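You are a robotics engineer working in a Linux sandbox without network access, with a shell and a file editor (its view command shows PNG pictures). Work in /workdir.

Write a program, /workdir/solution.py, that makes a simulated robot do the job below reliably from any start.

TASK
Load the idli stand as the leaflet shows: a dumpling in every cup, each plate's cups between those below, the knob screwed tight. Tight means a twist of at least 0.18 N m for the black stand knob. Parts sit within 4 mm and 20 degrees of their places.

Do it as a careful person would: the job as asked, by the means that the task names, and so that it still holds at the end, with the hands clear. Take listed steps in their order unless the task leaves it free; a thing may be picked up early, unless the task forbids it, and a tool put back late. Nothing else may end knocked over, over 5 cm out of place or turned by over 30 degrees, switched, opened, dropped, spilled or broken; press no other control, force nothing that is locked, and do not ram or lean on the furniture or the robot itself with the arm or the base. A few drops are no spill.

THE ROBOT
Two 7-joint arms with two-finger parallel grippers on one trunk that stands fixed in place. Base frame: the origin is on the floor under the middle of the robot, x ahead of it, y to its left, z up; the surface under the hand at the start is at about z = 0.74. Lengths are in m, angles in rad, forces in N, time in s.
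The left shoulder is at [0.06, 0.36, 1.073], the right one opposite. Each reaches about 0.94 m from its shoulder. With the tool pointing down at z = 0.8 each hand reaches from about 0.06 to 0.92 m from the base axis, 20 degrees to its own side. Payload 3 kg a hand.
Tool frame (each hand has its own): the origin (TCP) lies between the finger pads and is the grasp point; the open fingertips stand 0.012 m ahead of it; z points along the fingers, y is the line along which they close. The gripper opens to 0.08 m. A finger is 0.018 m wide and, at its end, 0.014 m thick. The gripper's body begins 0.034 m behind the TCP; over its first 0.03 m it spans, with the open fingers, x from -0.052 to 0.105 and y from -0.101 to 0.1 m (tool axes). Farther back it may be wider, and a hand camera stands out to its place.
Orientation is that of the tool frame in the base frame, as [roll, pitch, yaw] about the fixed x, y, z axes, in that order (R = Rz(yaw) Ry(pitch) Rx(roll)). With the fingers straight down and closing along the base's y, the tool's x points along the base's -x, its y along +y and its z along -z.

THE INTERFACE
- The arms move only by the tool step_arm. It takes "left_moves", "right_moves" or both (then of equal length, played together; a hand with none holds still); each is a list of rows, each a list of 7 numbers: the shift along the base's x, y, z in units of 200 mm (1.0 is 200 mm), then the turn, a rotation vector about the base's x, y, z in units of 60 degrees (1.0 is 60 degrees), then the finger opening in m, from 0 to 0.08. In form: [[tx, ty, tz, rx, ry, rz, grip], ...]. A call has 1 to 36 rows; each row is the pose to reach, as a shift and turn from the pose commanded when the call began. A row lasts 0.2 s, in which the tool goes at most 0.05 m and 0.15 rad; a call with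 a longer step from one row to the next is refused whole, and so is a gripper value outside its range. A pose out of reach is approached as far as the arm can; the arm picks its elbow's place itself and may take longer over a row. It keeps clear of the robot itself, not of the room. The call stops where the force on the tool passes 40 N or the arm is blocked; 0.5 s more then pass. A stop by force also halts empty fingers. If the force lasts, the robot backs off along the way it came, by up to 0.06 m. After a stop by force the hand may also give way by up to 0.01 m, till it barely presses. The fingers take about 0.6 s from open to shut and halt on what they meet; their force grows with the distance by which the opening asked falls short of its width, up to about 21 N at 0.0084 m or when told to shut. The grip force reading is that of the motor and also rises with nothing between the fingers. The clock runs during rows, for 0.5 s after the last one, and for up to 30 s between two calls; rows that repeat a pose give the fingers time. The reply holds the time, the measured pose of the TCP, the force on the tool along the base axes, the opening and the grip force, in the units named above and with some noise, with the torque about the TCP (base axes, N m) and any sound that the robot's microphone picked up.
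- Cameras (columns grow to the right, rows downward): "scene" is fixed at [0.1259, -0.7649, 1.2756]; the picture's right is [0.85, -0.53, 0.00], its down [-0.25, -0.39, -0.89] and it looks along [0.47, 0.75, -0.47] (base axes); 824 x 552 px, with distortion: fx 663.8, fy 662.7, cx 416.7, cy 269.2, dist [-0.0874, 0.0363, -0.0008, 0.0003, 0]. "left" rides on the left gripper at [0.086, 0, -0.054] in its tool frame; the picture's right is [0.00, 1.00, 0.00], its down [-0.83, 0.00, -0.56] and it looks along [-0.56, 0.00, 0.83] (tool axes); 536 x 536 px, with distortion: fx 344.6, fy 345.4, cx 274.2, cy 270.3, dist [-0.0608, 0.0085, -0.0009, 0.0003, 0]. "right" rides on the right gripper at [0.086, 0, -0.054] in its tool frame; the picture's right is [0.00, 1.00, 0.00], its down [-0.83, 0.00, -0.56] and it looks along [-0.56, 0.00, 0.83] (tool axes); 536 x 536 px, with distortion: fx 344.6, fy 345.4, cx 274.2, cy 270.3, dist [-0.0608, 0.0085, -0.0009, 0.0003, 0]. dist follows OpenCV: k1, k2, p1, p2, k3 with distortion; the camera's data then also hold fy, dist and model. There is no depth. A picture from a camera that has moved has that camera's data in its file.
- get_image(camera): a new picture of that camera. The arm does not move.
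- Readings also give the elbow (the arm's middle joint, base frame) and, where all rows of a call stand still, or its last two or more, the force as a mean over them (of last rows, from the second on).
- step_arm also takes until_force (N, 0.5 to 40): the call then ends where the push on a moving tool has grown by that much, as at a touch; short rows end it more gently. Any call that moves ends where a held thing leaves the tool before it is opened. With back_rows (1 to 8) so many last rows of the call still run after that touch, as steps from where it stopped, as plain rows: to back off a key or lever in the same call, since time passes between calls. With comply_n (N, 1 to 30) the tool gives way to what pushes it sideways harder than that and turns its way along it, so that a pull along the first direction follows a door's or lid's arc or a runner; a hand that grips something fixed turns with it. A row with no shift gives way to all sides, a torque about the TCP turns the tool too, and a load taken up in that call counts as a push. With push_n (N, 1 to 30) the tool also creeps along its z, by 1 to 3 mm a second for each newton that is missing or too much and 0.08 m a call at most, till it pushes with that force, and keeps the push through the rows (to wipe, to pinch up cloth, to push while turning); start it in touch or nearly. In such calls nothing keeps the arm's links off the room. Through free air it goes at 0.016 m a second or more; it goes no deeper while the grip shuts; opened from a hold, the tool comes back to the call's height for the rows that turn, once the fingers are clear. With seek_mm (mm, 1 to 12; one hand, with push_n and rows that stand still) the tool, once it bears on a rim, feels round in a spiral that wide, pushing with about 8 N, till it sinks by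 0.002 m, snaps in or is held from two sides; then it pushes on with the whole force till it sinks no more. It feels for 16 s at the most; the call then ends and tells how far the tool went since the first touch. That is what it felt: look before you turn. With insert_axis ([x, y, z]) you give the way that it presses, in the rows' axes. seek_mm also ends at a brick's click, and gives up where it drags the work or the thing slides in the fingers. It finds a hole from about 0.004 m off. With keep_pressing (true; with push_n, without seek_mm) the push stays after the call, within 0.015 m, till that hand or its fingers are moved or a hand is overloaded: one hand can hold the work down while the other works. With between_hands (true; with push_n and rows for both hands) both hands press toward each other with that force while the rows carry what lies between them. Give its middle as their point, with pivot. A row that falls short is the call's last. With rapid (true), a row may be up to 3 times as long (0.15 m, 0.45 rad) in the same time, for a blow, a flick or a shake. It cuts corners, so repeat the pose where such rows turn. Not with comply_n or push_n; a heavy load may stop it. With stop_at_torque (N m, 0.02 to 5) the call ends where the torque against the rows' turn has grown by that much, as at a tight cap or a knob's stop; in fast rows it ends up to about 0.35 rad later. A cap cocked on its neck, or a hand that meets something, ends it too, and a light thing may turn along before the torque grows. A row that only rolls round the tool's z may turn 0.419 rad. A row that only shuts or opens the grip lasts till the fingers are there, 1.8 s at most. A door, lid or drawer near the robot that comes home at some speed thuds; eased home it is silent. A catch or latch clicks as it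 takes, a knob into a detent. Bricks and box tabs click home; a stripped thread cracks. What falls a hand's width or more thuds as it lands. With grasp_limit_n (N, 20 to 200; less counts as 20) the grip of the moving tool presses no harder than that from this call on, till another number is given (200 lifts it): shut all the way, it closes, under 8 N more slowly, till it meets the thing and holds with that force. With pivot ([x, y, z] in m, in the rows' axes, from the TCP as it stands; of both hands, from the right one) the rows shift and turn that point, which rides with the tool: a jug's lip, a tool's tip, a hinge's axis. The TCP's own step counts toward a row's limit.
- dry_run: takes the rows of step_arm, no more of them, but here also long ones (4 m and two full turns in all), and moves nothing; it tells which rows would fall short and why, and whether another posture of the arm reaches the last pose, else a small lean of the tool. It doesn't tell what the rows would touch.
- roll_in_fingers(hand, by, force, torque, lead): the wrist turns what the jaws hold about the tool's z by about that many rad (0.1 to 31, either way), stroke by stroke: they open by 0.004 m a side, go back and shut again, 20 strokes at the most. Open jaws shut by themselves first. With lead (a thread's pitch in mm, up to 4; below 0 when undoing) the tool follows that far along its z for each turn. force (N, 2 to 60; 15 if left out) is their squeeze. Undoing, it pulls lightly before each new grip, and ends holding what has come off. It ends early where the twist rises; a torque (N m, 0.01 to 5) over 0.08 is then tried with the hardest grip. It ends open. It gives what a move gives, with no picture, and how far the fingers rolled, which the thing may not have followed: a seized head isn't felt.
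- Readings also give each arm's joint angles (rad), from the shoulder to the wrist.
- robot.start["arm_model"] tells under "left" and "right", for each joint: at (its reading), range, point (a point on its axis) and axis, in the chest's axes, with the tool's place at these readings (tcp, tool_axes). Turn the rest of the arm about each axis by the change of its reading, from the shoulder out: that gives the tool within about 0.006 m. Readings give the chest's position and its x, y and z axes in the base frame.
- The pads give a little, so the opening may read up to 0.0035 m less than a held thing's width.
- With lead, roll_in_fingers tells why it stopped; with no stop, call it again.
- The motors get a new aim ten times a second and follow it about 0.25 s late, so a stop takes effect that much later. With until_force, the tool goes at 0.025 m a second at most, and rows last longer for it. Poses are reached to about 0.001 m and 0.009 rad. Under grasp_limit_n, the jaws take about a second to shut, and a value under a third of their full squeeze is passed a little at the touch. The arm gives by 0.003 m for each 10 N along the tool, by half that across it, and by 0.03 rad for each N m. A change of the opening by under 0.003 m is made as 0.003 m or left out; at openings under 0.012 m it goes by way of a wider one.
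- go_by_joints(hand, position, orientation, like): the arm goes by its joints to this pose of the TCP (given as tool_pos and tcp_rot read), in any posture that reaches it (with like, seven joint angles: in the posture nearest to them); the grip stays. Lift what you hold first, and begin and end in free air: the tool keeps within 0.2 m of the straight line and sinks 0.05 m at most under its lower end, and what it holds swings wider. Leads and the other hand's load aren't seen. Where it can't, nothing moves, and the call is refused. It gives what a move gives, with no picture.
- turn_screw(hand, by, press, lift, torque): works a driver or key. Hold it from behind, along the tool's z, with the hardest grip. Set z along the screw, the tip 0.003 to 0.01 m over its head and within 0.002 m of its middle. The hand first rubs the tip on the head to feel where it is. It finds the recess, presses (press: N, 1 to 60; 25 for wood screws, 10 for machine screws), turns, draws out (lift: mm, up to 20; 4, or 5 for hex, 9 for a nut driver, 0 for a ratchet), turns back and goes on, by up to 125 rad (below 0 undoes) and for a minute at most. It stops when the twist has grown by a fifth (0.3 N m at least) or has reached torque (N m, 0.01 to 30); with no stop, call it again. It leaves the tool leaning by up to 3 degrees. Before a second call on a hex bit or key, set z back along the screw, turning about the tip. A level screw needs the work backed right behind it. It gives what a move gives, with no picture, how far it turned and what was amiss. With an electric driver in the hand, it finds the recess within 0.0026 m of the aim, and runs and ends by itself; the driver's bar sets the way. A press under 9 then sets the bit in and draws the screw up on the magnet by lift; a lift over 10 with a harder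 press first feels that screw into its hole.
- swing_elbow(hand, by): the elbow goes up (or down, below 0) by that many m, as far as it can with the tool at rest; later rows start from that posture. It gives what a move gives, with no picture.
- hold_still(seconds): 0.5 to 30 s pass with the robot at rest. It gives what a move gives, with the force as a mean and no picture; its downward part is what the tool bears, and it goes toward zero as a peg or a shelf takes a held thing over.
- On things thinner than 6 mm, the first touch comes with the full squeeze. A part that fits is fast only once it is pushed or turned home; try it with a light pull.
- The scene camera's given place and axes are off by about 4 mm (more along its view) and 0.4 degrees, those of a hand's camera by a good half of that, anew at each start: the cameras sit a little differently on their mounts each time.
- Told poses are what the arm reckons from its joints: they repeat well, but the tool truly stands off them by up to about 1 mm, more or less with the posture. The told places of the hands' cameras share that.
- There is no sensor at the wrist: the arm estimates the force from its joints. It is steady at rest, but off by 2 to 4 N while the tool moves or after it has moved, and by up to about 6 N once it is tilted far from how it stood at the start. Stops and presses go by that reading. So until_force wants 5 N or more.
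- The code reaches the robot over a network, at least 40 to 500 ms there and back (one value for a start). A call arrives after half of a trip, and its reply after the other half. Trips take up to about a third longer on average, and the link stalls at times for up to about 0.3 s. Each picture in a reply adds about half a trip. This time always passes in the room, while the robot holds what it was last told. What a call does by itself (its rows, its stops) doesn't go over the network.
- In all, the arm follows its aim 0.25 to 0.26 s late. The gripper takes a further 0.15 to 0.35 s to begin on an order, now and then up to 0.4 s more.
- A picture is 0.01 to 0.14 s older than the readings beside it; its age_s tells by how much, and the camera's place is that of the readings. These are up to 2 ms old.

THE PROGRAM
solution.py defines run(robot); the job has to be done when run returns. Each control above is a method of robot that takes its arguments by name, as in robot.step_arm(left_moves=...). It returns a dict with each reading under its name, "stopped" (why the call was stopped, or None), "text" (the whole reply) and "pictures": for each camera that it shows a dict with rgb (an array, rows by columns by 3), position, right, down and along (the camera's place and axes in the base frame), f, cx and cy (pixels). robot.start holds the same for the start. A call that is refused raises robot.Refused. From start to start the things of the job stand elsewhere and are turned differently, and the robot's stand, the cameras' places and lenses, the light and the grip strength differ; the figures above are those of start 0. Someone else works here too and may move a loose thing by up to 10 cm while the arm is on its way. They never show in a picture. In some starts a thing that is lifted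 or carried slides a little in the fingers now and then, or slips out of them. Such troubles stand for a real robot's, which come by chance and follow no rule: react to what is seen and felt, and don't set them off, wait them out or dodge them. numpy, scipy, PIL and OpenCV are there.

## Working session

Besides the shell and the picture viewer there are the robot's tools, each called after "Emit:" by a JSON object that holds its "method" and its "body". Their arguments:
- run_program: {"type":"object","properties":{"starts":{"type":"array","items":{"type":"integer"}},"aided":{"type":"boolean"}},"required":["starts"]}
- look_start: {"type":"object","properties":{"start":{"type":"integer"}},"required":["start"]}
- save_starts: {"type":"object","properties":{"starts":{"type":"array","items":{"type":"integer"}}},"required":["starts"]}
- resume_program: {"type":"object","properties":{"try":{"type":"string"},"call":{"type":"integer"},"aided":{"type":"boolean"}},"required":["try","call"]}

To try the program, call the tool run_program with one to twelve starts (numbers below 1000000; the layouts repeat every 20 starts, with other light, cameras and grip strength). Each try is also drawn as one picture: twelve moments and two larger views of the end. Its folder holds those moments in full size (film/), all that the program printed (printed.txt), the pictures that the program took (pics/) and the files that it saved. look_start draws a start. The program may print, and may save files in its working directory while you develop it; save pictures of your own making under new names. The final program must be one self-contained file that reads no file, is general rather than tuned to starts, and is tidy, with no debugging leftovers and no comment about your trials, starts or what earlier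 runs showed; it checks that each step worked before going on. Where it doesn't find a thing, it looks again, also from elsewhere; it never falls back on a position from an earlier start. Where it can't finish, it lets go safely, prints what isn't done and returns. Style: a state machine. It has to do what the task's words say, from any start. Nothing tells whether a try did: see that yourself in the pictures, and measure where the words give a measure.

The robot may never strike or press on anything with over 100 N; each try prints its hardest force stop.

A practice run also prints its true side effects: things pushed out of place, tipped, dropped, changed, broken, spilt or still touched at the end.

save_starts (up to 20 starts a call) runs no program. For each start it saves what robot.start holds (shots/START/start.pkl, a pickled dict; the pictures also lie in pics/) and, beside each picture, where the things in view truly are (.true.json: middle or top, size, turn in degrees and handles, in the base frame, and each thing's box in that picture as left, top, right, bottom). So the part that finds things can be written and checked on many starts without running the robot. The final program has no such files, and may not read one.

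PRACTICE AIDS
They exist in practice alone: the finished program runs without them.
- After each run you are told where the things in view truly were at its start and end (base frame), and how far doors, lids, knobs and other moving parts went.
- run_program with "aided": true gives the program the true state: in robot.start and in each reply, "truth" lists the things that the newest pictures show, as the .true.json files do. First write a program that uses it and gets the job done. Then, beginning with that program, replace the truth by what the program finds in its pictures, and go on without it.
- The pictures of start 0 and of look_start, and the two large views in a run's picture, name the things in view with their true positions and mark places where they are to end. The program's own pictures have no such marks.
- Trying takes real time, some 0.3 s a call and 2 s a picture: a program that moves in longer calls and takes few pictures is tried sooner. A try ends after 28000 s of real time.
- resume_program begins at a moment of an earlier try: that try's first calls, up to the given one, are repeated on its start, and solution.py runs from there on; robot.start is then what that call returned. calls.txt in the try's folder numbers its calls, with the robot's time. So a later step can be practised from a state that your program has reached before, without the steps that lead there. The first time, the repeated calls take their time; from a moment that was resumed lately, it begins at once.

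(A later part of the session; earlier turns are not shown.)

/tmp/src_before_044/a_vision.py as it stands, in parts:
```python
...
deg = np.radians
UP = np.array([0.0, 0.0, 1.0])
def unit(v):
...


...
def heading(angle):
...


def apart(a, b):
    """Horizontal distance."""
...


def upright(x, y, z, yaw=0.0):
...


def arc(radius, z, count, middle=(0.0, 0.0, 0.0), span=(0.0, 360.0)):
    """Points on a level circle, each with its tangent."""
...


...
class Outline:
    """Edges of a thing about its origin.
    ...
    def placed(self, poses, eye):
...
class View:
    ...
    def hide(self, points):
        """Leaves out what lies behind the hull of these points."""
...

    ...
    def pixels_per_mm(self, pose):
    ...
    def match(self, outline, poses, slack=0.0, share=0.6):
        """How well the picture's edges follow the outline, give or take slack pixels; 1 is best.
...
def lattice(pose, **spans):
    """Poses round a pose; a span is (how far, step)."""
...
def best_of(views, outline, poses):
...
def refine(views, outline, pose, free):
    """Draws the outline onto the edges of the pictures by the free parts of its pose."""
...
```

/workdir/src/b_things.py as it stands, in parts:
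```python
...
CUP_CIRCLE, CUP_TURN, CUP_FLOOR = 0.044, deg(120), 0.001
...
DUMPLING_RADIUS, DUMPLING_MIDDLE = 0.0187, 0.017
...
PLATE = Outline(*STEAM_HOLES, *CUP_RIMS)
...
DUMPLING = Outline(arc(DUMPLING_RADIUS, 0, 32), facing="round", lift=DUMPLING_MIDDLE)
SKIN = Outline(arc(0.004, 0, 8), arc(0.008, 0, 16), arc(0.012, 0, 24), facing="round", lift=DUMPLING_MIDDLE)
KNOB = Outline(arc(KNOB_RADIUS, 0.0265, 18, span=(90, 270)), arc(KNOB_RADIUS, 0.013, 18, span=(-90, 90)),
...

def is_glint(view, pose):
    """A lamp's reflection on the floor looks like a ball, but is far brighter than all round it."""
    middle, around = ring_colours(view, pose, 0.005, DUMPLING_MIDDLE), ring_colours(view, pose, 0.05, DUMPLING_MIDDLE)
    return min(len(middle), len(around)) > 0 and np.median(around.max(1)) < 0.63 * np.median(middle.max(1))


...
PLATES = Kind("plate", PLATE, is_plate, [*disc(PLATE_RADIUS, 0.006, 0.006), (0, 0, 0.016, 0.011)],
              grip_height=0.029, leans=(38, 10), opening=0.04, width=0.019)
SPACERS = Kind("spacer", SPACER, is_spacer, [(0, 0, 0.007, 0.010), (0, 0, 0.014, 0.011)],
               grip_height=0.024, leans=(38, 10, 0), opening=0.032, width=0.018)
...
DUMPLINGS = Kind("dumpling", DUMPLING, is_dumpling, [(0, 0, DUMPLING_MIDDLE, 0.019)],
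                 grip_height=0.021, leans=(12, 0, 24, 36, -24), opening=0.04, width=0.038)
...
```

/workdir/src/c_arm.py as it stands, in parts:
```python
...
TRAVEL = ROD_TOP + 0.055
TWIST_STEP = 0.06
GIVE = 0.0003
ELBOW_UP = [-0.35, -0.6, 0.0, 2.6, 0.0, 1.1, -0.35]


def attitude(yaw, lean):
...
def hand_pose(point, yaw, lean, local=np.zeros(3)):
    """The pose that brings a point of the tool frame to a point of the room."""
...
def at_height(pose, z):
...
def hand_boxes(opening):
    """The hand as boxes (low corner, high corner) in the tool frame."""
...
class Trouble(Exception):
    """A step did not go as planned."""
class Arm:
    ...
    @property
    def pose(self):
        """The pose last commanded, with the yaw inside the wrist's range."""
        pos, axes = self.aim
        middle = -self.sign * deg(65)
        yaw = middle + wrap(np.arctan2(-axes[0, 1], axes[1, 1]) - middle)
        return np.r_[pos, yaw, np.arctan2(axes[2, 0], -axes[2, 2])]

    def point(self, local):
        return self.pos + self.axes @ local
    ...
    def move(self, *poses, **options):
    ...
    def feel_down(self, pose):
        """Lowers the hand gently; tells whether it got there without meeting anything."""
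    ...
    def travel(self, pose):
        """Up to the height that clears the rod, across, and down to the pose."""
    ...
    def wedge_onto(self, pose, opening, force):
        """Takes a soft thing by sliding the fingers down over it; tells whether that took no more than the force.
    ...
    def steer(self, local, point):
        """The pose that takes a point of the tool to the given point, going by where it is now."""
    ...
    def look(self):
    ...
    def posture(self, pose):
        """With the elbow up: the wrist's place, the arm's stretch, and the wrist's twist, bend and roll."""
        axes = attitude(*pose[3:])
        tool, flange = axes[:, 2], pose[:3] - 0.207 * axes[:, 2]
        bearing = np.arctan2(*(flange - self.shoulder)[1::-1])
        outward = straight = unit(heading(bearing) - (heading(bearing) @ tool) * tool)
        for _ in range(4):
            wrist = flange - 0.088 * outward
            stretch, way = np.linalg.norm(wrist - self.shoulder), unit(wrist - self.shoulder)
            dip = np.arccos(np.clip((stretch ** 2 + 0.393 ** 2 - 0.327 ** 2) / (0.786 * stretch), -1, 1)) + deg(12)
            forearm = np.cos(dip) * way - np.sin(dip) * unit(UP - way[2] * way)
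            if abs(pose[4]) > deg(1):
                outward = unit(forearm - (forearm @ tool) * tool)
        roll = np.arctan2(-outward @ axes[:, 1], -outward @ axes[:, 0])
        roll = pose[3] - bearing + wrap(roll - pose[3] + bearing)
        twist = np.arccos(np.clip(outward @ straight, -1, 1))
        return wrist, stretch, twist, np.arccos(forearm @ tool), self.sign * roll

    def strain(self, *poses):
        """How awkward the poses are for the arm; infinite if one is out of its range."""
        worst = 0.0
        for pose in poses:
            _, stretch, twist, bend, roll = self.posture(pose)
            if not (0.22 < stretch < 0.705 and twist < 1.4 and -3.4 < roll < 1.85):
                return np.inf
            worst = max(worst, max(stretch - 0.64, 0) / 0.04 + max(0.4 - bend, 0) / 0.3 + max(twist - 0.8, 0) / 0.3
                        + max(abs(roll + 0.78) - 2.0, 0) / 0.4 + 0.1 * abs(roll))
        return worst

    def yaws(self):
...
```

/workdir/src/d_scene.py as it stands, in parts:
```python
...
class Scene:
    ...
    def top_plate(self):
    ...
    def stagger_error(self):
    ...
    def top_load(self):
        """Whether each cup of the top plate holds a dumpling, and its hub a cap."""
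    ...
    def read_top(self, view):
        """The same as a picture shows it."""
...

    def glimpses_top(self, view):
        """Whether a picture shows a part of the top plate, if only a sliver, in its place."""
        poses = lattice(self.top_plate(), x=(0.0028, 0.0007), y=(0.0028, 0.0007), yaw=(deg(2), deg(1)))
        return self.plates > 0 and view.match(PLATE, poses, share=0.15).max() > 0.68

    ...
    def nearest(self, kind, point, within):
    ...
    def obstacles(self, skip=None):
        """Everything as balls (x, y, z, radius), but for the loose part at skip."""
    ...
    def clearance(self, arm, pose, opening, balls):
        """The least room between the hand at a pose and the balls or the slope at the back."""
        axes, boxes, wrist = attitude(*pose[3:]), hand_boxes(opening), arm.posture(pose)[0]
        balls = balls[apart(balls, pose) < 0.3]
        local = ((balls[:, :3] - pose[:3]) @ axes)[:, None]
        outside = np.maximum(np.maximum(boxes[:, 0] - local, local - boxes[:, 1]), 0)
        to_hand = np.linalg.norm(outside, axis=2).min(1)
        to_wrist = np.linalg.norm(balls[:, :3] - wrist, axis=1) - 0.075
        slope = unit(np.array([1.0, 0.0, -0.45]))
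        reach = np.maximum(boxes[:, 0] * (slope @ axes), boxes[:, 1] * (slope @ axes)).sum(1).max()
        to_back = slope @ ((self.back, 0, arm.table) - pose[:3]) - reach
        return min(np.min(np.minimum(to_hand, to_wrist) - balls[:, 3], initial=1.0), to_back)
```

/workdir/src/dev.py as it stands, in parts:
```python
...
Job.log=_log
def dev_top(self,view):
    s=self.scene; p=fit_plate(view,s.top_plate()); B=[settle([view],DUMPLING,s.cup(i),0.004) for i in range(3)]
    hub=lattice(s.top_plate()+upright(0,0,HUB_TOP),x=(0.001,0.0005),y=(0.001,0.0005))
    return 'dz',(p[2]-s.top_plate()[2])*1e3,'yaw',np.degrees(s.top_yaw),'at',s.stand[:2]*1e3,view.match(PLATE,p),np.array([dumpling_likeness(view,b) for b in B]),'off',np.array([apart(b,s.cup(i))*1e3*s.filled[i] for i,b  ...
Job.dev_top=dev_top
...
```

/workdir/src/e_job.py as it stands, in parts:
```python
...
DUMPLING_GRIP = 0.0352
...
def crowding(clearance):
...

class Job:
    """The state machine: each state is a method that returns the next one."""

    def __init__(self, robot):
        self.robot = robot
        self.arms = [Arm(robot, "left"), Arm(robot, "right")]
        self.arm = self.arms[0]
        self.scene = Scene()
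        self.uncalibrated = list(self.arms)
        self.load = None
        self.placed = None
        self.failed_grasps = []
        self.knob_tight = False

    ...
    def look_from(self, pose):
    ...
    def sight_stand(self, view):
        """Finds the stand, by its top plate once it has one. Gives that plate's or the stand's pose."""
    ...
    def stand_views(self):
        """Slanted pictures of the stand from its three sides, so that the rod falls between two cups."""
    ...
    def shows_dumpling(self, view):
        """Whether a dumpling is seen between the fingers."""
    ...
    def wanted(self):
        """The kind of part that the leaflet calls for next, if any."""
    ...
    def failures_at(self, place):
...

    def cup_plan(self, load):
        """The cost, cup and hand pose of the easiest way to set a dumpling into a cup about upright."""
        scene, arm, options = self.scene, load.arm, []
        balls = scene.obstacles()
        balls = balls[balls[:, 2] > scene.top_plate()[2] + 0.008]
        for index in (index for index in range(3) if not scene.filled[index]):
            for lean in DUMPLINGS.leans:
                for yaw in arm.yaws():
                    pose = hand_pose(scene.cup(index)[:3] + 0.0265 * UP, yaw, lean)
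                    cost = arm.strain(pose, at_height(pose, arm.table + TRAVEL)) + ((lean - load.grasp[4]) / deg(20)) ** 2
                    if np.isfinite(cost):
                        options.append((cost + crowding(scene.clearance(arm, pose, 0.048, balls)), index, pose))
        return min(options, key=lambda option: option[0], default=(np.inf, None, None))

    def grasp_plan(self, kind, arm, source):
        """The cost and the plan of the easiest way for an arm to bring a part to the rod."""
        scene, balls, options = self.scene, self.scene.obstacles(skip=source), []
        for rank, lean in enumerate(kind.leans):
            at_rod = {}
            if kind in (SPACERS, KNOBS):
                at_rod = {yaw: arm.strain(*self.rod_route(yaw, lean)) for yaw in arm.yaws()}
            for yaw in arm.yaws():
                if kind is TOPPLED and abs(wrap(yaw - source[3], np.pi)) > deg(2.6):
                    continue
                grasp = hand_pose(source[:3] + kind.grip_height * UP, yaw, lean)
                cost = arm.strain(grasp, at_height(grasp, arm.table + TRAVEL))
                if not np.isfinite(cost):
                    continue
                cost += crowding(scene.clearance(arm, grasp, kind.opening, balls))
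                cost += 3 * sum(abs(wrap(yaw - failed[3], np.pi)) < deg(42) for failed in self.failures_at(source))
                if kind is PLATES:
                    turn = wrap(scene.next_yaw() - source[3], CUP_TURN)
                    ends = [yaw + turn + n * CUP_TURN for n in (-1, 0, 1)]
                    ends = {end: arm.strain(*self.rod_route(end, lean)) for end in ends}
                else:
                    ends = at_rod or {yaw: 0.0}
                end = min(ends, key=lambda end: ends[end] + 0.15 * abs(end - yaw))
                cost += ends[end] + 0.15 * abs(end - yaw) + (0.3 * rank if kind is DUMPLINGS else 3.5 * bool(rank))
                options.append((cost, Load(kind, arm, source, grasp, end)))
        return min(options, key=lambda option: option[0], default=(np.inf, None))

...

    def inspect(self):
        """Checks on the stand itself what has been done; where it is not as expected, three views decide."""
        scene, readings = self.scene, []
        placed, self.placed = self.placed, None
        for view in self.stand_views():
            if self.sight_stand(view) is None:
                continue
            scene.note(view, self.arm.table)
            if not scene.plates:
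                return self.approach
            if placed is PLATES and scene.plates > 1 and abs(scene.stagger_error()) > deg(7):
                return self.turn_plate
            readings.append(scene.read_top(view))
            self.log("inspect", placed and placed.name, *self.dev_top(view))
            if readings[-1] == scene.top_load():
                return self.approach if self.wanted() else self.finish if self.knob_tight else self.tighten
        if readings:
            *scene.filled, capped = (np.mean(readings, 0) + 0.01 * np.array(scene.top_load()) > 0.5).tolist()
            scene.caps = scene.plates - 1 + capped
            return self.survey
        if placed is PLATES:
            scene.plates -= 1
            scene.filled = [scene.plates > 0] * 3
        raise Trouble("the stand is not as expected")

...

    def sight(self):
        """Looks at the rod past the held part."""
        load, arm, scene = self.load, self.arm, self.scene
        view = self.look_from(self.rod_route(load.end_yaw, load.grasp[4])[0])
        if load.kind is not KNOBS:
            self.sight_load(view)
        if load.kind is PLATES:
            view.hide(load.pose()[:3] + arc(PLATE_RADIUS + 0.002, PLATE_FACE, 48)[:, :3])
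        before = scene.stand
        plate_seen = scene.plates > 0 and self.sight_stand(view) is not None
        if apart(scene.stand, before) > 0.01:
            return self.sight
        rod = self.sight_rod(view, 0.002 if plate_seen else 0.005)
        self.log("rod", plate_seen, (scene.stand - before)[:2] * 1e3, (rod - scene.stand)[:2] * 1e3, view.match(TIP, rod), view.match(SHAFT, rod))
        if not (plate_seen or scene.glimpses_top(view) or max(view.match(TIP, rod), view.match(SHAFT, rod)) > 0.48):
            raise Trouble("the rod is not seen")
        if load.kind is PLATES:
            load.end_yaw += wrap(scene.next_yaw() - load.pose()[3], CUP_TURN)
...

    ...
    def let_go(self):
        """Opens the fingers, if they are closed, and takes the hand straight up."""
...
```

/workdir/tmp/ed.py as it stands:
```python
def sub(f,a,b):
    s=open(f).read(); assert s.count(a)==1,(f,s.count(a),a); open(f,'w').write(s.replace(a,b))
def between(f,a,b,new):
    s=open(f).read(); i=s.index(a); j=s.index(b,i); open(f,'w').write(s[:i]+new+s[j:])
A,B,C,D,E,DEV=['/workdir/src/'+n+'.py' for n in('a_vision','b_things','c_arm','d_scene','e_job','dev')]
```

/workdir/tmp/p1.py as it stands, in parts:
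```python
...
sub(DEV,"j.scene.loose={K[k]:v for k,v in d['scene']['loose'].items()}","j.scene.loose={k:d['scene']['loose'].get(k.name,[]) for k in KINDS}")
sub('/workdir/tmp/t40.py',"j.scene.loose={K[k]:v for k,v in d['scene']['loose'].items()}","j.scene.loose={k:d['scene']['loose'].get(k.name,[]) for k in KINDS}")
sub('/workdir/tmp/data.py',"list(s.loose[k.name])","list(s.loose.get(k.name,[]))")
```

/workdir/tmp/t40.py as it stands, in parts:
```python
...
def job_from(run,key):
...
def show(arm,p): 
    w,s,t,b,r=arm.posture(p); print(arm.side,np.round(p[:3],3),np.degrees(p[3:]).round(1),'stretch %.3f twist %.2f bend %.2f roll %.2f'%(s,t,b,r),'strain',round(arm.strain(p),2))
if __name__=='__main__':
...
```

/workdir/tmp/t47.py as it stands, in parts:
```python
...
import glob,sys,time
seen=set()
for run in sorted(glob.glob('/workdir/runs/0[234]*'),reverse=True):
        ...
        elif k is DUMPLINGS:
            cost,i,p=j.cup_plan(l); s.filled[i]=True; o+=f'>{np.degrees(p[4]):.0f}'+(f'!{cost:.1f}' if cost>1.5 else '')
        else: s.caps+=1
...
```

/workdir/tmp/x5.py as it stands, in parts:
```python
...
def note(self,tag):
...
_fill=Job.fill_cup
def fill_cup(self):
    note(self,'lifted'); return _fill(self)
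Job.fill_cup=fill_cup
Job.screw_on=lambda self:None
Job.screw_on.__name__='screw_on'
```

```bash
cd /workdir; PYTHONPATH=tmp python - <<'E'
from ed import *
# forearm model
sub(C,'''"""With the elbow up: the wrist's place, the arm's stretch, and the wrist's twist, bend and roll."""''','''"""With the elbow up: the wrist's place, the forearm's way, the arm's stretch, the wrist's twist and roll."""''')
sub(C,'''        return wrist, stretch, twist, np.arccos(forearm @ tool), self.sign * roll
''','''        return wrist, forearm, stretch, twist, self.sign * roll

    def forearm_spots(self, pose):
        """The middles of balls that make up the forearm, which stands out to one side of the wrist."""
        wrist, forearm = self.posture(pose)[:2]
        aside = unit(np.cross(forearm, attitude(*pose[3:])[:, 2]))
        return np.array([wrist + y * aside - back * forearm for y in (-0.012, 0.035, 0.08) for back in (0, 0.06, 0.12)])
''')
sub(C,'''            _, stretch, twist, bend, roll = self.posture(pose)
''','''            _, forearm, stretch, twist, roll = self.posture(pose)
            bend = np.arccos(forearm @ attitude(*pose[3:])[:, 2])
''')
sub(C,'GIVE = 0.0003\n','GIVE = 0.0003\nFOREARM_RADIUS = 0.064\n')
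sub(D,'''        axes, boxes, wrist = attitude(*pose[3:]), hand_boxes(opening), arm.posture(pose)[0]
''','''        axes, boxes = attitude(*pose[3:]), hand_boxes(opening)
''')
sub(D,'''        to_wrist = np.linalg.norm(balls[:, :3] - wrist, axis=1) - 0.075
''','''        to_arm = np.linalg.norm(balls[:, None, :3] - arm.forearm_spots(pose), axis=2).min(1) - FOREARM_RADIUS
''')
sub(D,'np.minimum(to_hand, to_wrist)','np.minimum(to_hand, to_arm)')
sub(D,'''"""The least room between the hand at a pose and the balls or the slope at the back."""''','''"""The least room between the hand and forearm at a pose and the balls or the slope at the back."""''')
# centring
sub(B,'''SKIN = Outline(''','''LUMP = Outline(arc(DUMPLING_RADIUS, 0, 40), facing="round", lift=DUMPLING_MIDDLE + 0.0012)
SKIN = Outline(''')
sub(B,'''def is_glint(''','''def dumpling_offset(view, guess):
    """How far a dumpling lies from the guess; as it is lumpy, all places that fit it well count."""
    poses = lattice(guess, x=(0.007, 0.0005), y=(0.007, 0.0005))
    scores = view.match(LUMP, poses, slack=0.85 * view.pixels_per_mm(guess))
    return np.average(poses - guess, 0, np.maximum(scores - scores.max() + 0.1, 0))[:3]


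def is_glint(''')
sub(D,'''    def glimpses_top(self, view):''','''    def offsets_in_cups(self, view, plate):
        """How far each dumpling on the top plate, as fitted in this picture, lies from the middle of its cup."""
        return {index: dumpling_offset(view, at_height(self.cup(index), plate[2] + CUP_FLOOR))
                for index in range(3) if self.filled[index]}

    def refit_top(self, view):
        """Corrects the top plate's place by a picture from close by; tells whether that shows it."""
        poses = lattice(self.top_plate() + upright(0, 0, 0.001),
                        x=(0.004, 0.0008), y=(0.004, 0.0008), z=(0.002, 0.001), yaw=(deg(2), deg(1)))
        pose = refine([view], PLATE, best_of([view], PLATE, poses), [0, 1, 2, 3])
        seen = view.match(PLATE, pose, share=0.25)[0] > 0.35
        if seen:
            self.stand, self.top_yaw = upright(*pose[:2], self.stand[2]), pose[3]
        return seen

    def glimpses_top(self, view):''')
between(E,'''    def pose(self):
        """Where the held part is now."""''','class Job','''    def pose(self):
        """Where the held part is now, were it set upright about the middle of its outline."""
        lift = self.kind.outline.lift
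        point = self.arm.point(self.local + lift * attitude(0, self.grasp[4])[2]) - lift * UP
        return upright(*point, self.source[3] + self.arm.pose[3] - self.grasp[3])


''')
between(E,'    def cup_plan(self, load):','    def grasp_plan','''    def cup_plan(self, cups, best_lean):
        """The cup and the hand pose of the easiest way to set a dumpling into one of these cups."""
        scene, arm, options = self.scene, self.arm, []
        for index in cups:
            cup, balls = scene.cup(index), scene.obstacles()
            balls = balls[(balls[:, 2] > cup[2] + 0.007) & (apart(balls, cup) > 0.001)]
            for pose in (hand_pose(cup[:3] + 0.0265 * UP, yaw, lean) for lean in DUMPLINGS.leans for yaw in arm.yaws()):
                cost = arm.strain(pose, at_height(pose, arm.table + TRAVEL)) + ((pose[4] - best_lean) / deg(20)) ** 2
                if np.isfinite(cost):
                    options.append((cost + crowding(scene.clearance(arm, pose, 0.048, balls)), index, pose))
        cost, index, pose = min(options, key=lambda option: option[0], default=(np.inf, None, None))
        self.log("plan", cost)
        if not np.isfinite(cost):
            raise Trouble("no cup can be reached")
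        return index, pose

''')
between(E,'    def fill_cup(self):','    def sight(self):','''    def fill_cup(self):
        """Takes the dumpling down to just above the floor of a free cup."""
        load, arm, scene = self.load, self.arm, self.scene
        index, pose = self.cup_plan(np.flatnonzero(np.logical_not(scene.filled)), load.grasp[4])
        view = self.look_from(at_height(pose, arm.table + TRAVEL))
        if not self.shows_dumpling(view):
            raise Trouble("the dumpling is not in the fingers")
        view.hide(DUMPLING.placed(load.pose(), view.eye)[0][0])
        before = scene.cup(index)
        if self.sight_stand(view) is None:
            raise Trouble("the top plate is not seen")
        self.log("cup", index, 0, np.degrees(pose[3:]), (scene.cup(index) - before)[:3] * 1e3)
        if apart(scene.cup(index), before) > 0.004:
            return self.fill_cup
        pose[:2] = (scene.cup(index)[:3] - attitude(*pose[3:]) @ load.local)[:2]
        arm.move(at_height(pose, arm.pose[2]), at_height(pose, pose[2] + 0.02))
        if not arm.feel_down(pose) and arm.pos[2] > pose[2] + 0.008:
            raise Trouble("the hand met something over the cup")
        self.centre_over(index)
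        scene.filled[index] = True
        return self.release

    def centre_over(self, index):
        """Brings the held dumpling over the very middle of a cup, going by a picture of both from close by."""
        load, arm, scene = self.load, self.arm, self.scene
        view, along = arm.look(), heading(arm.pose[3])
        foot = load.local + np.clip(dumpling_offset(view, load.pose()) @ along, -0.003, 0.003) * along @ arm.axes
        view.hide(DUMPLING.placed(load.pose(), view.eye)[0][0])
        if not scene.refit_top(view):
            self.log("centre: plate not seen")
            return
        self.log("centre", (foot - load.local) * 1e3, (scene.cup(index)[:3] - arm.point(foot))[:2] * 1e3)
        for _ in range(3):
            if apart(arm.point(foot), scene.cup(index)) > 0.0007:
                arm.move(at_height(arm.steer(foot, scene.cup(index)[:3]), arm.pose[2]))
        self.log("centred", (scene.cup(index)[:3] - arm.point(foot))[:2] * 1e3)

    def straighten(self):
        """Takes a dumpling that lies off the middle of its cup by its top, and sets it right."""
        arm, (index, offset) = self.arm, self.askew
        pose = self.cup_plan([index], DUMPLINGS.leans[0])[1]
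        grasp = pose + np.r_[offset, 0, 0]
        self.failed_grasps.append(grasp)
        arm.opening = DUMPLINGS.opening
        arm.travel(at_height(grasp, grasp[2] + 0.024))
        arm.wedge_onto(grasp, DUMPLING_GRIP, 6)
        self.log("straighten", index, offset * 1e3, np.degrees(pose[3:]), np.array(arm.felt))
        height = arm.pose[2] + 0.003
        arm.move(at_height(grasp, height), at_height(pose, height))
        self.let_go()
        self.placed = DUMPLINGS
        return self.inspect

''')
between(E,'    def inspect(self):','        if readings:\n','''    def inspect(self):
        """Checks on the stand itself what has been done; where it is not as expected, three views decide."""
        scene, readings = self.scene, []
        placed, self.placed = self.placed, None
        for view in self.stand_views():
            plate = self.sight_stand(view)
            if plate is None:
                continue
            scene.note(view, self.arm.table)
            if not scene.plates:
                return self.approach
            if placed is PLATES and scene.plates > 1 and abs(scene.stagger_error()) > deg(7):
                return self.turn_plate
            readings.append(scene.read_top(view))
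            self.log("inspect", placed and placed.name, *self.dev_top(view, plate))
            if readings[-1] != scene.top_load():
                continue
            for index, offset in scene.offsets_in_cups(view, plate).items():
                if placed is DUMPLINGS and np.linalg.norm(offset) > 0.0036 and len(self.failures_at(scene.cup(index))) < 3:
                    self.askew = index, offset
                    return self.straighten
            return self.approach if self.wanted() else self.finish if self.knob_tight else self.tighten
''')
sub(E,'''        self.placed = None
        self.failed''','''        self.placed = None
        self.askew = None
        self.failed''')
sub(DEV,'def dev_top(self,view):','def dev_top(self,view,plate):')
sub(DEV,"np.array([apart(b,s.cup(i))*1e3*s.filled[i] for i,b in enumerate(B)])","np.array([np.linalg.norm(s.offsets_in_cups(view,plate).get(i,0))*1e3 for i in range(3)])")
sub('/workdir/tmp/t47.py',"cost,i,p=j.cup_plan(l);","Job.log=lambda s,*a:C.append(a[1]); i,p=j.cup_plan(np.flatnonzero(np.logical_not(s.filled)),l.grasp[4]); cost=C[-1];")
sub('/workdir/tmp/t47.py',"seen=set()","seen=set(); C=[]")
sub('/workdir/tmp/t40.py',"w,s,t,b,r=arm.posture(p);","w,f,s,t,r=arm.posture(p); b=np.arccos(f@attitude(*p[3:])[:,2]);")
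E
cd tmp; python t47.py; python t48.py;  python - <<'E'
from t40 import *
j=job_from('046_start17',(178,'approach')); p=j.scene.nearest(SPACERS,(0.65,-0.118),0.02)
for a in j.arms:
    c,l=j.grasp_plan(SPACERS,a,p); print(c,l and np.degrees(l.grasp[3:]))
E
```

```text
1 5 p344/38/12 d145/12/15>12 d160/12/15>12 d167/12/14>12!2.0 s128/38/13 p360/38/27 d169/12/20>12 d186/12/15>12 d190/12/14>0!4.2 s265/38/17 p375/38/14 d215/12/16>12 d225/12/34>12 d229/12/35>24 s296/38/14 p396/38/22 d242/12/16>12 d247/12/29>12 d255/12/27>12 k248/0/64 13s
17 7 p374/38/32 d171/12/14>12 d153/12/15>12 d153/12/16>12!2.5 s99/0/11 p358/38/31 d197/12/15>12 d184/12/17>12 d223/12/16>12 s257/38/31 p362/38/18 d221/12/18>12 d228/12/17>12 d256/12/34>24 s246/38/15 p385/38/14 d240/12/16>12 d251/12/16>12 d282/12/24>12 k194/0/52 14s
16 5 p372/38/35 d148/12/20>12 d170/12/15>12 d155/12/14>12!2.3 s179/38/12 p354/38/26 d193/12/16>12 d180/12/15>12 d195/12/14>12 s242/38/11 p357/38/15 d218/12/15>12 d223/12/16>12 d251/12/23>12 s281/38/23 p385/38/19 d240/12/16>12 d247/12/52>12 d254/12/55>12 k201/0/59 15s
6 4 p341/38/29 d135/12/15>12 d148/12/15>12 d193/12/14>12!2.4 s225/38/16 p351/38/14 d181/12/15>12 d190/12/14>12 d217/12/17>12 s246/38/15 p394/38/35 d205/12/17>12 d214/12/17>12 d247/12/22>24 s286/38/34 p396/38/18 d260/12/16>12 d260/12/66>12 d280/12/47>12 k173/0/14 14s
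5 5 p373/38/18 d152/12/17>12 d152/12/14>12 d161/12/14>12!1.9 s118/38/16 p357/38/16 d179/12/15>12 d180/12/20>12 d191/12/15>12 s262/38/8 p366/38/29 d223/12/15>12 d229/12/34>12 d241/12/28>12 s284/38/17 p386/38/37 d241/12/16>12 d249/12/55>12 d255/12/42>12 k214/0/80 13s
4 5 p345/38/15 d131/12/14>12 d160/12/18>12 d162/12/15>12 s140/0/12 p364/38/42 d169/12/16>12 d180/12/14>12 d190/12/15>12 s281/38/13 p370/38/16 d212/12/17>12 d225/12/27>12 d226/12/17>12 s266/38/15 p384/38/21 d239/12/17>12 d247/12/62>12 d255/12/28>12 k221/0/82 15s
3 3 p354/38/23 d154/12/14>12 d169/12/15>12 d174/12/15>12!2.3 s99/38/6 p369/38/23 d163/12/17>12 d165/12/15>12 d194/0/12>12 s262/38/8 p371/38/42 d233/12/16>12 d234/12/41>12 d224/12/16>12 s279/38/22 p376/38/19 d234/12/43>12 d237/12/45>12 d255/12/20>12 k211/0/72 13s
2 6 p348/38/23 d128/12/14>12 d150/12/16>12 d167/12/20>12!1.9 s105/38/13 p355/38/39 d169/12/16>12 d188/12/16>12 d203/12/19>12 s251/38/9 p390/38/15 d214/12/16>12 d218/12/29>12 d235/12/30>12 s281/38/18 p390/38/19 d257/12/17>12 d257/12/17>12 d278/12/32>12 k185/0/16 14s
0 4 p373/38/29 d171/12/14>12 d151/12/14>12 d161/12/14>12!1.8 s135/38/15 p355/38/30 d179/12/15>12 d215/12/14>12 d214/0/14>12 s242/38/18 p363/38/13 d222/12/15>12 d229/12/16>12 d259/12/24>12 s260/38/18 p383/38/14 d240/12/17>12 d246/12/17>12 d274/12/30>12 k172/0/14 13s
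19 9 p337/38/18 d133/12/15>12 d151/12/14>12 d182/12/22>12!2.0 s182/38/9 p352/38/20 d203/12/16>12 d193/12/15>12 d206/12/14>12 s221/38/14 p392/38/15 d216/12/15>12 d252/12/25>12 d243/12/15>12 s276/38/17 p406/38/18 d263/12/16>12 d272/12/17>12 d300/12/48>12 k168/0/30 14s
18 8 p334/38/14 d130/12/17>12 d139/12/14>12 d160/12/16>12!1.8 s204/38/23 p343/38/39 d169/12/14>12 d193/12/15>12 d205/12/16>12 s243/38/14 p386/38/17 d200/12/16>12 d205/12/19>12 d221/12/29>12 s294/38/15 p399/38/22 d253/12/17>12 d261/12/68>12 d267/12/34>12 k197/0/15 14s
15 7 p347/38/16 d143/12/14>12 d148/12/15>12 d173/12/15>12!2.3 s124/10/14 p353/38/20 d156/12/16>12 d169/12/15>12 d177/12/15>12 s249/38/17 p359/38/15 d227/12/16>12 d212/12/16>12 d215/12/22>12 s271/38/12 p373/38/37 d236/12/36>12 d241/12/33>12 d232/12/32>12 k221/0/80 14s
13 3 p369/38/16 d167/12/15>12 d168/12/15>12 d171/12/14>12 s128/38/11 p375/38/21 d186/0/14>12 d206/12/16>12 d209/12/14>12 s263/38/18 p371/38/32 d236/12/17>12 d236/12/17>12 d259/12/40>24 s263/38/8 p378/38/17 d241/12/15>12 d242/12/15>12 d267/12/28>12 k184/0/19 13s
12 3 p354/38/14 d138/12/15>12 d152/12/14>12 d184/12/13>12!2.6 s164/38/16 p358/38/27 d174/12/18>12 d175/12/17>12 d206/12/15>12 s268/38/10 p376/38/14 d220/12/16>12 d221/12/28>12 d243/12/26>12 s252/38/60 p379/38/42 d243/12/15>12 d243/12/15>12 d267/12/33>12 k216/0/78 13s
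10 7 p368/38/14 d166/12/14>12 d176/12/14>12 d160/12/17>12 s234/38/14 p380/38/19 d188/12/17>12 d172/12/14>12 d182/12/17>12 s275/38/14 p364/38/15 d230/12/16>12 d239/12/28>12 d246/12/31>12 s276/38/22 p378/38/86 d236/12/17>12 d242/12/47>12 d252/12/27>12 k241/0/102 13s
11 5 p368/38/29 d166/12/15>12 d160/12/15>12 d161/12/15>12!1.9 s138/38/12 p359/38/27 d199/12/15>12 d180/12/17>12 d219/12/13>12 s252/38/19 p380/38/14 d236/12/16>12 d224/12/15>12 d229/12/16>12 s247/38/14 p364/38/16 d258/12/27>12 d245/12/17>12 d277/12/23>12 k194/0/55 13s
8 6 p332/38/15 d133/12/14>12 d136/12/14>12 d204/12/18>12!2.1 s150/38/23 p358/38/42 d219/12/15>12 d154/12/20>12 d186/12/16>12 s260/38/14 p387/38/15 d200/12/14>12 d201/12/14>12 d217/12/27>12 s304/38/22 p406/38/19 d255/12/16>12 d266/12/29>12 d267/12/73>12 k217/0/35 14s
7 7 p370/38/27 d170/12/16>12 d179/12/16>12 d165/12/14>12 s152/38/7 p379/38/24 d174/12/16>12 d189/12/17>12 d215/12/14>12 s259/38/16 p370/38/15 d235/12/16>12 d241/12/27>12 d253/12/46>12 s274/38/14 p379/38/92 d239/12/17>12 d245/12/17>12 d272/12/34>12 k206/0/65 13s
042_start17 [102.  12.   0.] [5, 11, 12, 9, 11]
042_start24 [-103.   94.    0.] [13, 13, 13, 12, 12]
042_start23 [-94.  14.   0.] [3, 5, 6, 4, 8]
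041_start15 [117.  47.   0.] [-6, 2, 8, 14, 13]
spacer scan
0.085 [[-6, -2], [-5, -2], [-4, -2], [-5, -2], [-4, -2]]
0.092 [[-3, 1], [1, 2], [1, 4], [1, 2], [1, 3]]
0.1 [[-2, 1], [8, 5], [8, 10], [8, 5], [7, 5]]
0.11 [[-2, 0], [12, 14], [18, 17], [18, 15], [8, 9]]
dumpling scan, 4 plates
[  -1. -132.    4.] [-3, -6, -3, 6, 11, 8, 19]
0.105 [[-6, -6, -6, -6, -5], [-6, -6, -6, -6, -5], [-6, -6, -6, -6, -5], [-6, -6, -6, -6, -6], [-6, -6, -6, -6, -6]]
0.115 [[-6, -6, -4, -6, 3], [-6, -6, -5, -6, 3], [-6, -6, -5, -6, 3], [-6, -6, -4, -6, -5], [-6, -6, -4, -6, -4]]
0.125 [[-6, -1, 4, 1, 12], [-6, -1, 4, 1, 12], [-6, -1, 4, 1, 12], [-6, -1, 4, 1, 3], [-6, -1, 4, 1, 2]]
0.135 [[-4, 8, 13, 11, 22], [-4, 8, 14, 11, 22], [-4, 8, 13, 11, 22], [-4, 8, 13, 11, 12], [-4, 8, 13, 11, 11]]
0.15 [[5, 19, 26, 26, 31], [5, 19, 26, 26, 37], [5, 19, 26, 26, 37], [5, 19, 26, 26, 27], [5, 19, 26, 26, -6]]
5.515294870556798 [-90.  10.]
5.613438451112103 [-90.  10.]
```

```bash
cd /workdir/tmp; cat > t58.py <<'E'
from t40 import *
j=job_from('046_start21',(69,'approach')) if 0 else None
S=pickle.load(open('/workdir/runs/046_start21/dev.pkl','rb'))['snaps']
j=job_from('046_start21',[k for k in S if k[1]=='approach'][1]); s=j.scene; C=[]; Job.log=lambda s,*a:C.append(a[1]); print(s.stand,s.back)
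for k in s.loose: s.loose[k]=[]
for x,y in((0.596,0.131),(0.62,0.16),(0.65,0.0),(0.43,0.16),(0.40,0.0),(0.6,-0.1)):
    s.stand[:2]=x,y; s.back=x+0.16
    for arm in j.arms:
        j.arm=arm; o=[]
        for tier in (1,2,3,4):
            s.plates=tier; s.top_yaw=deg(60*(tier-1)); s.filled=[False]*3; r=[]
            for n in range(3):
                try: i,p=j.cup_plan(np.flatnonzero(np.logical_not(s.filled)),deg(12))
                except Trouble: r.append('X'); break
                s.filled[i]=True; r.append(f'{C[-1]:.1f}'+(f'(s{arm.strain(p,at_height(p,arm.table+TRAVEL)):.1f} l{np.degrees(p[4]):.0f})' if C[-1]>2.5 else ''))
            o.append(' '.join(r))
        print(x,y,arm.side,' | '.join(o))
E
python t58.py
```

```text
[0.59521189 0.12768022 0.74020491 0.         0.         0.        ] 0.7506897327432926
0.596 0.131 left 0.9 1.0 2.0 | 0.7 0.8 1.0 | 0.0 0.1 1.0 | 0.0 0.0 0.1
0.596 0.131 right 1.2 1.2 2.3 | 0.9 1.2 4.2(s1.2 l0) | 0.4 0.6 1.5 | 0.1 0.1 0.6
0.62 0.16 left 0.9 1.0 1.8 | 0.7 0.8 1.0 | 0.0 0.1 0.8 | 0.0 0.0 0.1
0.62 0.16 right 1.2 2.1 X | 0.9 2.1 X | 0.6 1.3 X | 0.2 0.5 1.6
0.65 0.0 left 1.1 1.7 2.1 | 0.8 0.9 1.7 | 0.1 0.9 1.2 | 0.0 0.1 0.6
0.65 0.0 right 1.1 1.7 2.1 | 0.8 0.9 1.7 | 0.1 0.9 1.2 | 0.0 0.1 0.6
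0.43 0.16 left 0.9 1.0 2.1 | 0.7 0.8 1.4 | 0.0 0.1 1.0 | 0.0 0.0 0.1
0.43 0.16 right 0.9 0.9 1.6 | 0.8 0.8 0.8 | 0.0 0.0 0.3 | 0.0 0.1 0.1
0.4 0.0 left 0.9 0.9 1.7 | 0.7 0.8 0.9 | 0.0 0.1 1.0 | 0.0 0.0 0.1
0.4 0.0 right 0.9 0.9 1.7 | 0.7 0.8 0.9 | 0.0 0.1 1.0 | 0.0 0.0 0.1
0.6 -0.1 left 1.1 1.3 1.9 | 0.9 0.9 2.3 | 0.1 0.7 1.1 | 0.0 0.1 0.6
0.6 -0.1 right 0.9 1.0 2.1 | 0.7 0.8 0.9 | 0.0 0.1 1.1 | 0.0 0.0 0.1
```

```bash
cd /workdir; ls; wc -l src/*; cat build.py
```

```text
build.py
pics
runs
shots
solution.py
src
start0
tmp
  224 src/a_vision.py
  190 src/b_things.py
  249 src/c_arm.py
  180 src/d_scene.py
   68 src/dev.py
  610 src/e_job.py
    1 src/head.txt
 1522 total
"""build.py [dev [extra.py]]: joins src/ into solution.py; dev adds logging and saves the views."""
import sys,re,glob
dev=len(sys.argv)>1
out=open('/workdir/src/head.txt').read()
for f in sorted(glob.glob('/workdir/src/[a-e]_*.py')):
    s=open(f).read()
    s=re.sub(r'^from [a-e]_\w+ import \*\n\n?','\n\n',s,flags=re.M)
    if not dev: s=re.sub(r'^ *self\.log\(.*\n','',s,flags=re.M)
    out+=s
if dev:
    out+=open('/workdir/src/dev.py').read()
    for f in sys.argv[2:]: out+=open(f).read()
open('/workdir/solution.py','w').write(out)
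compile(out,'solution.py','exec')
```

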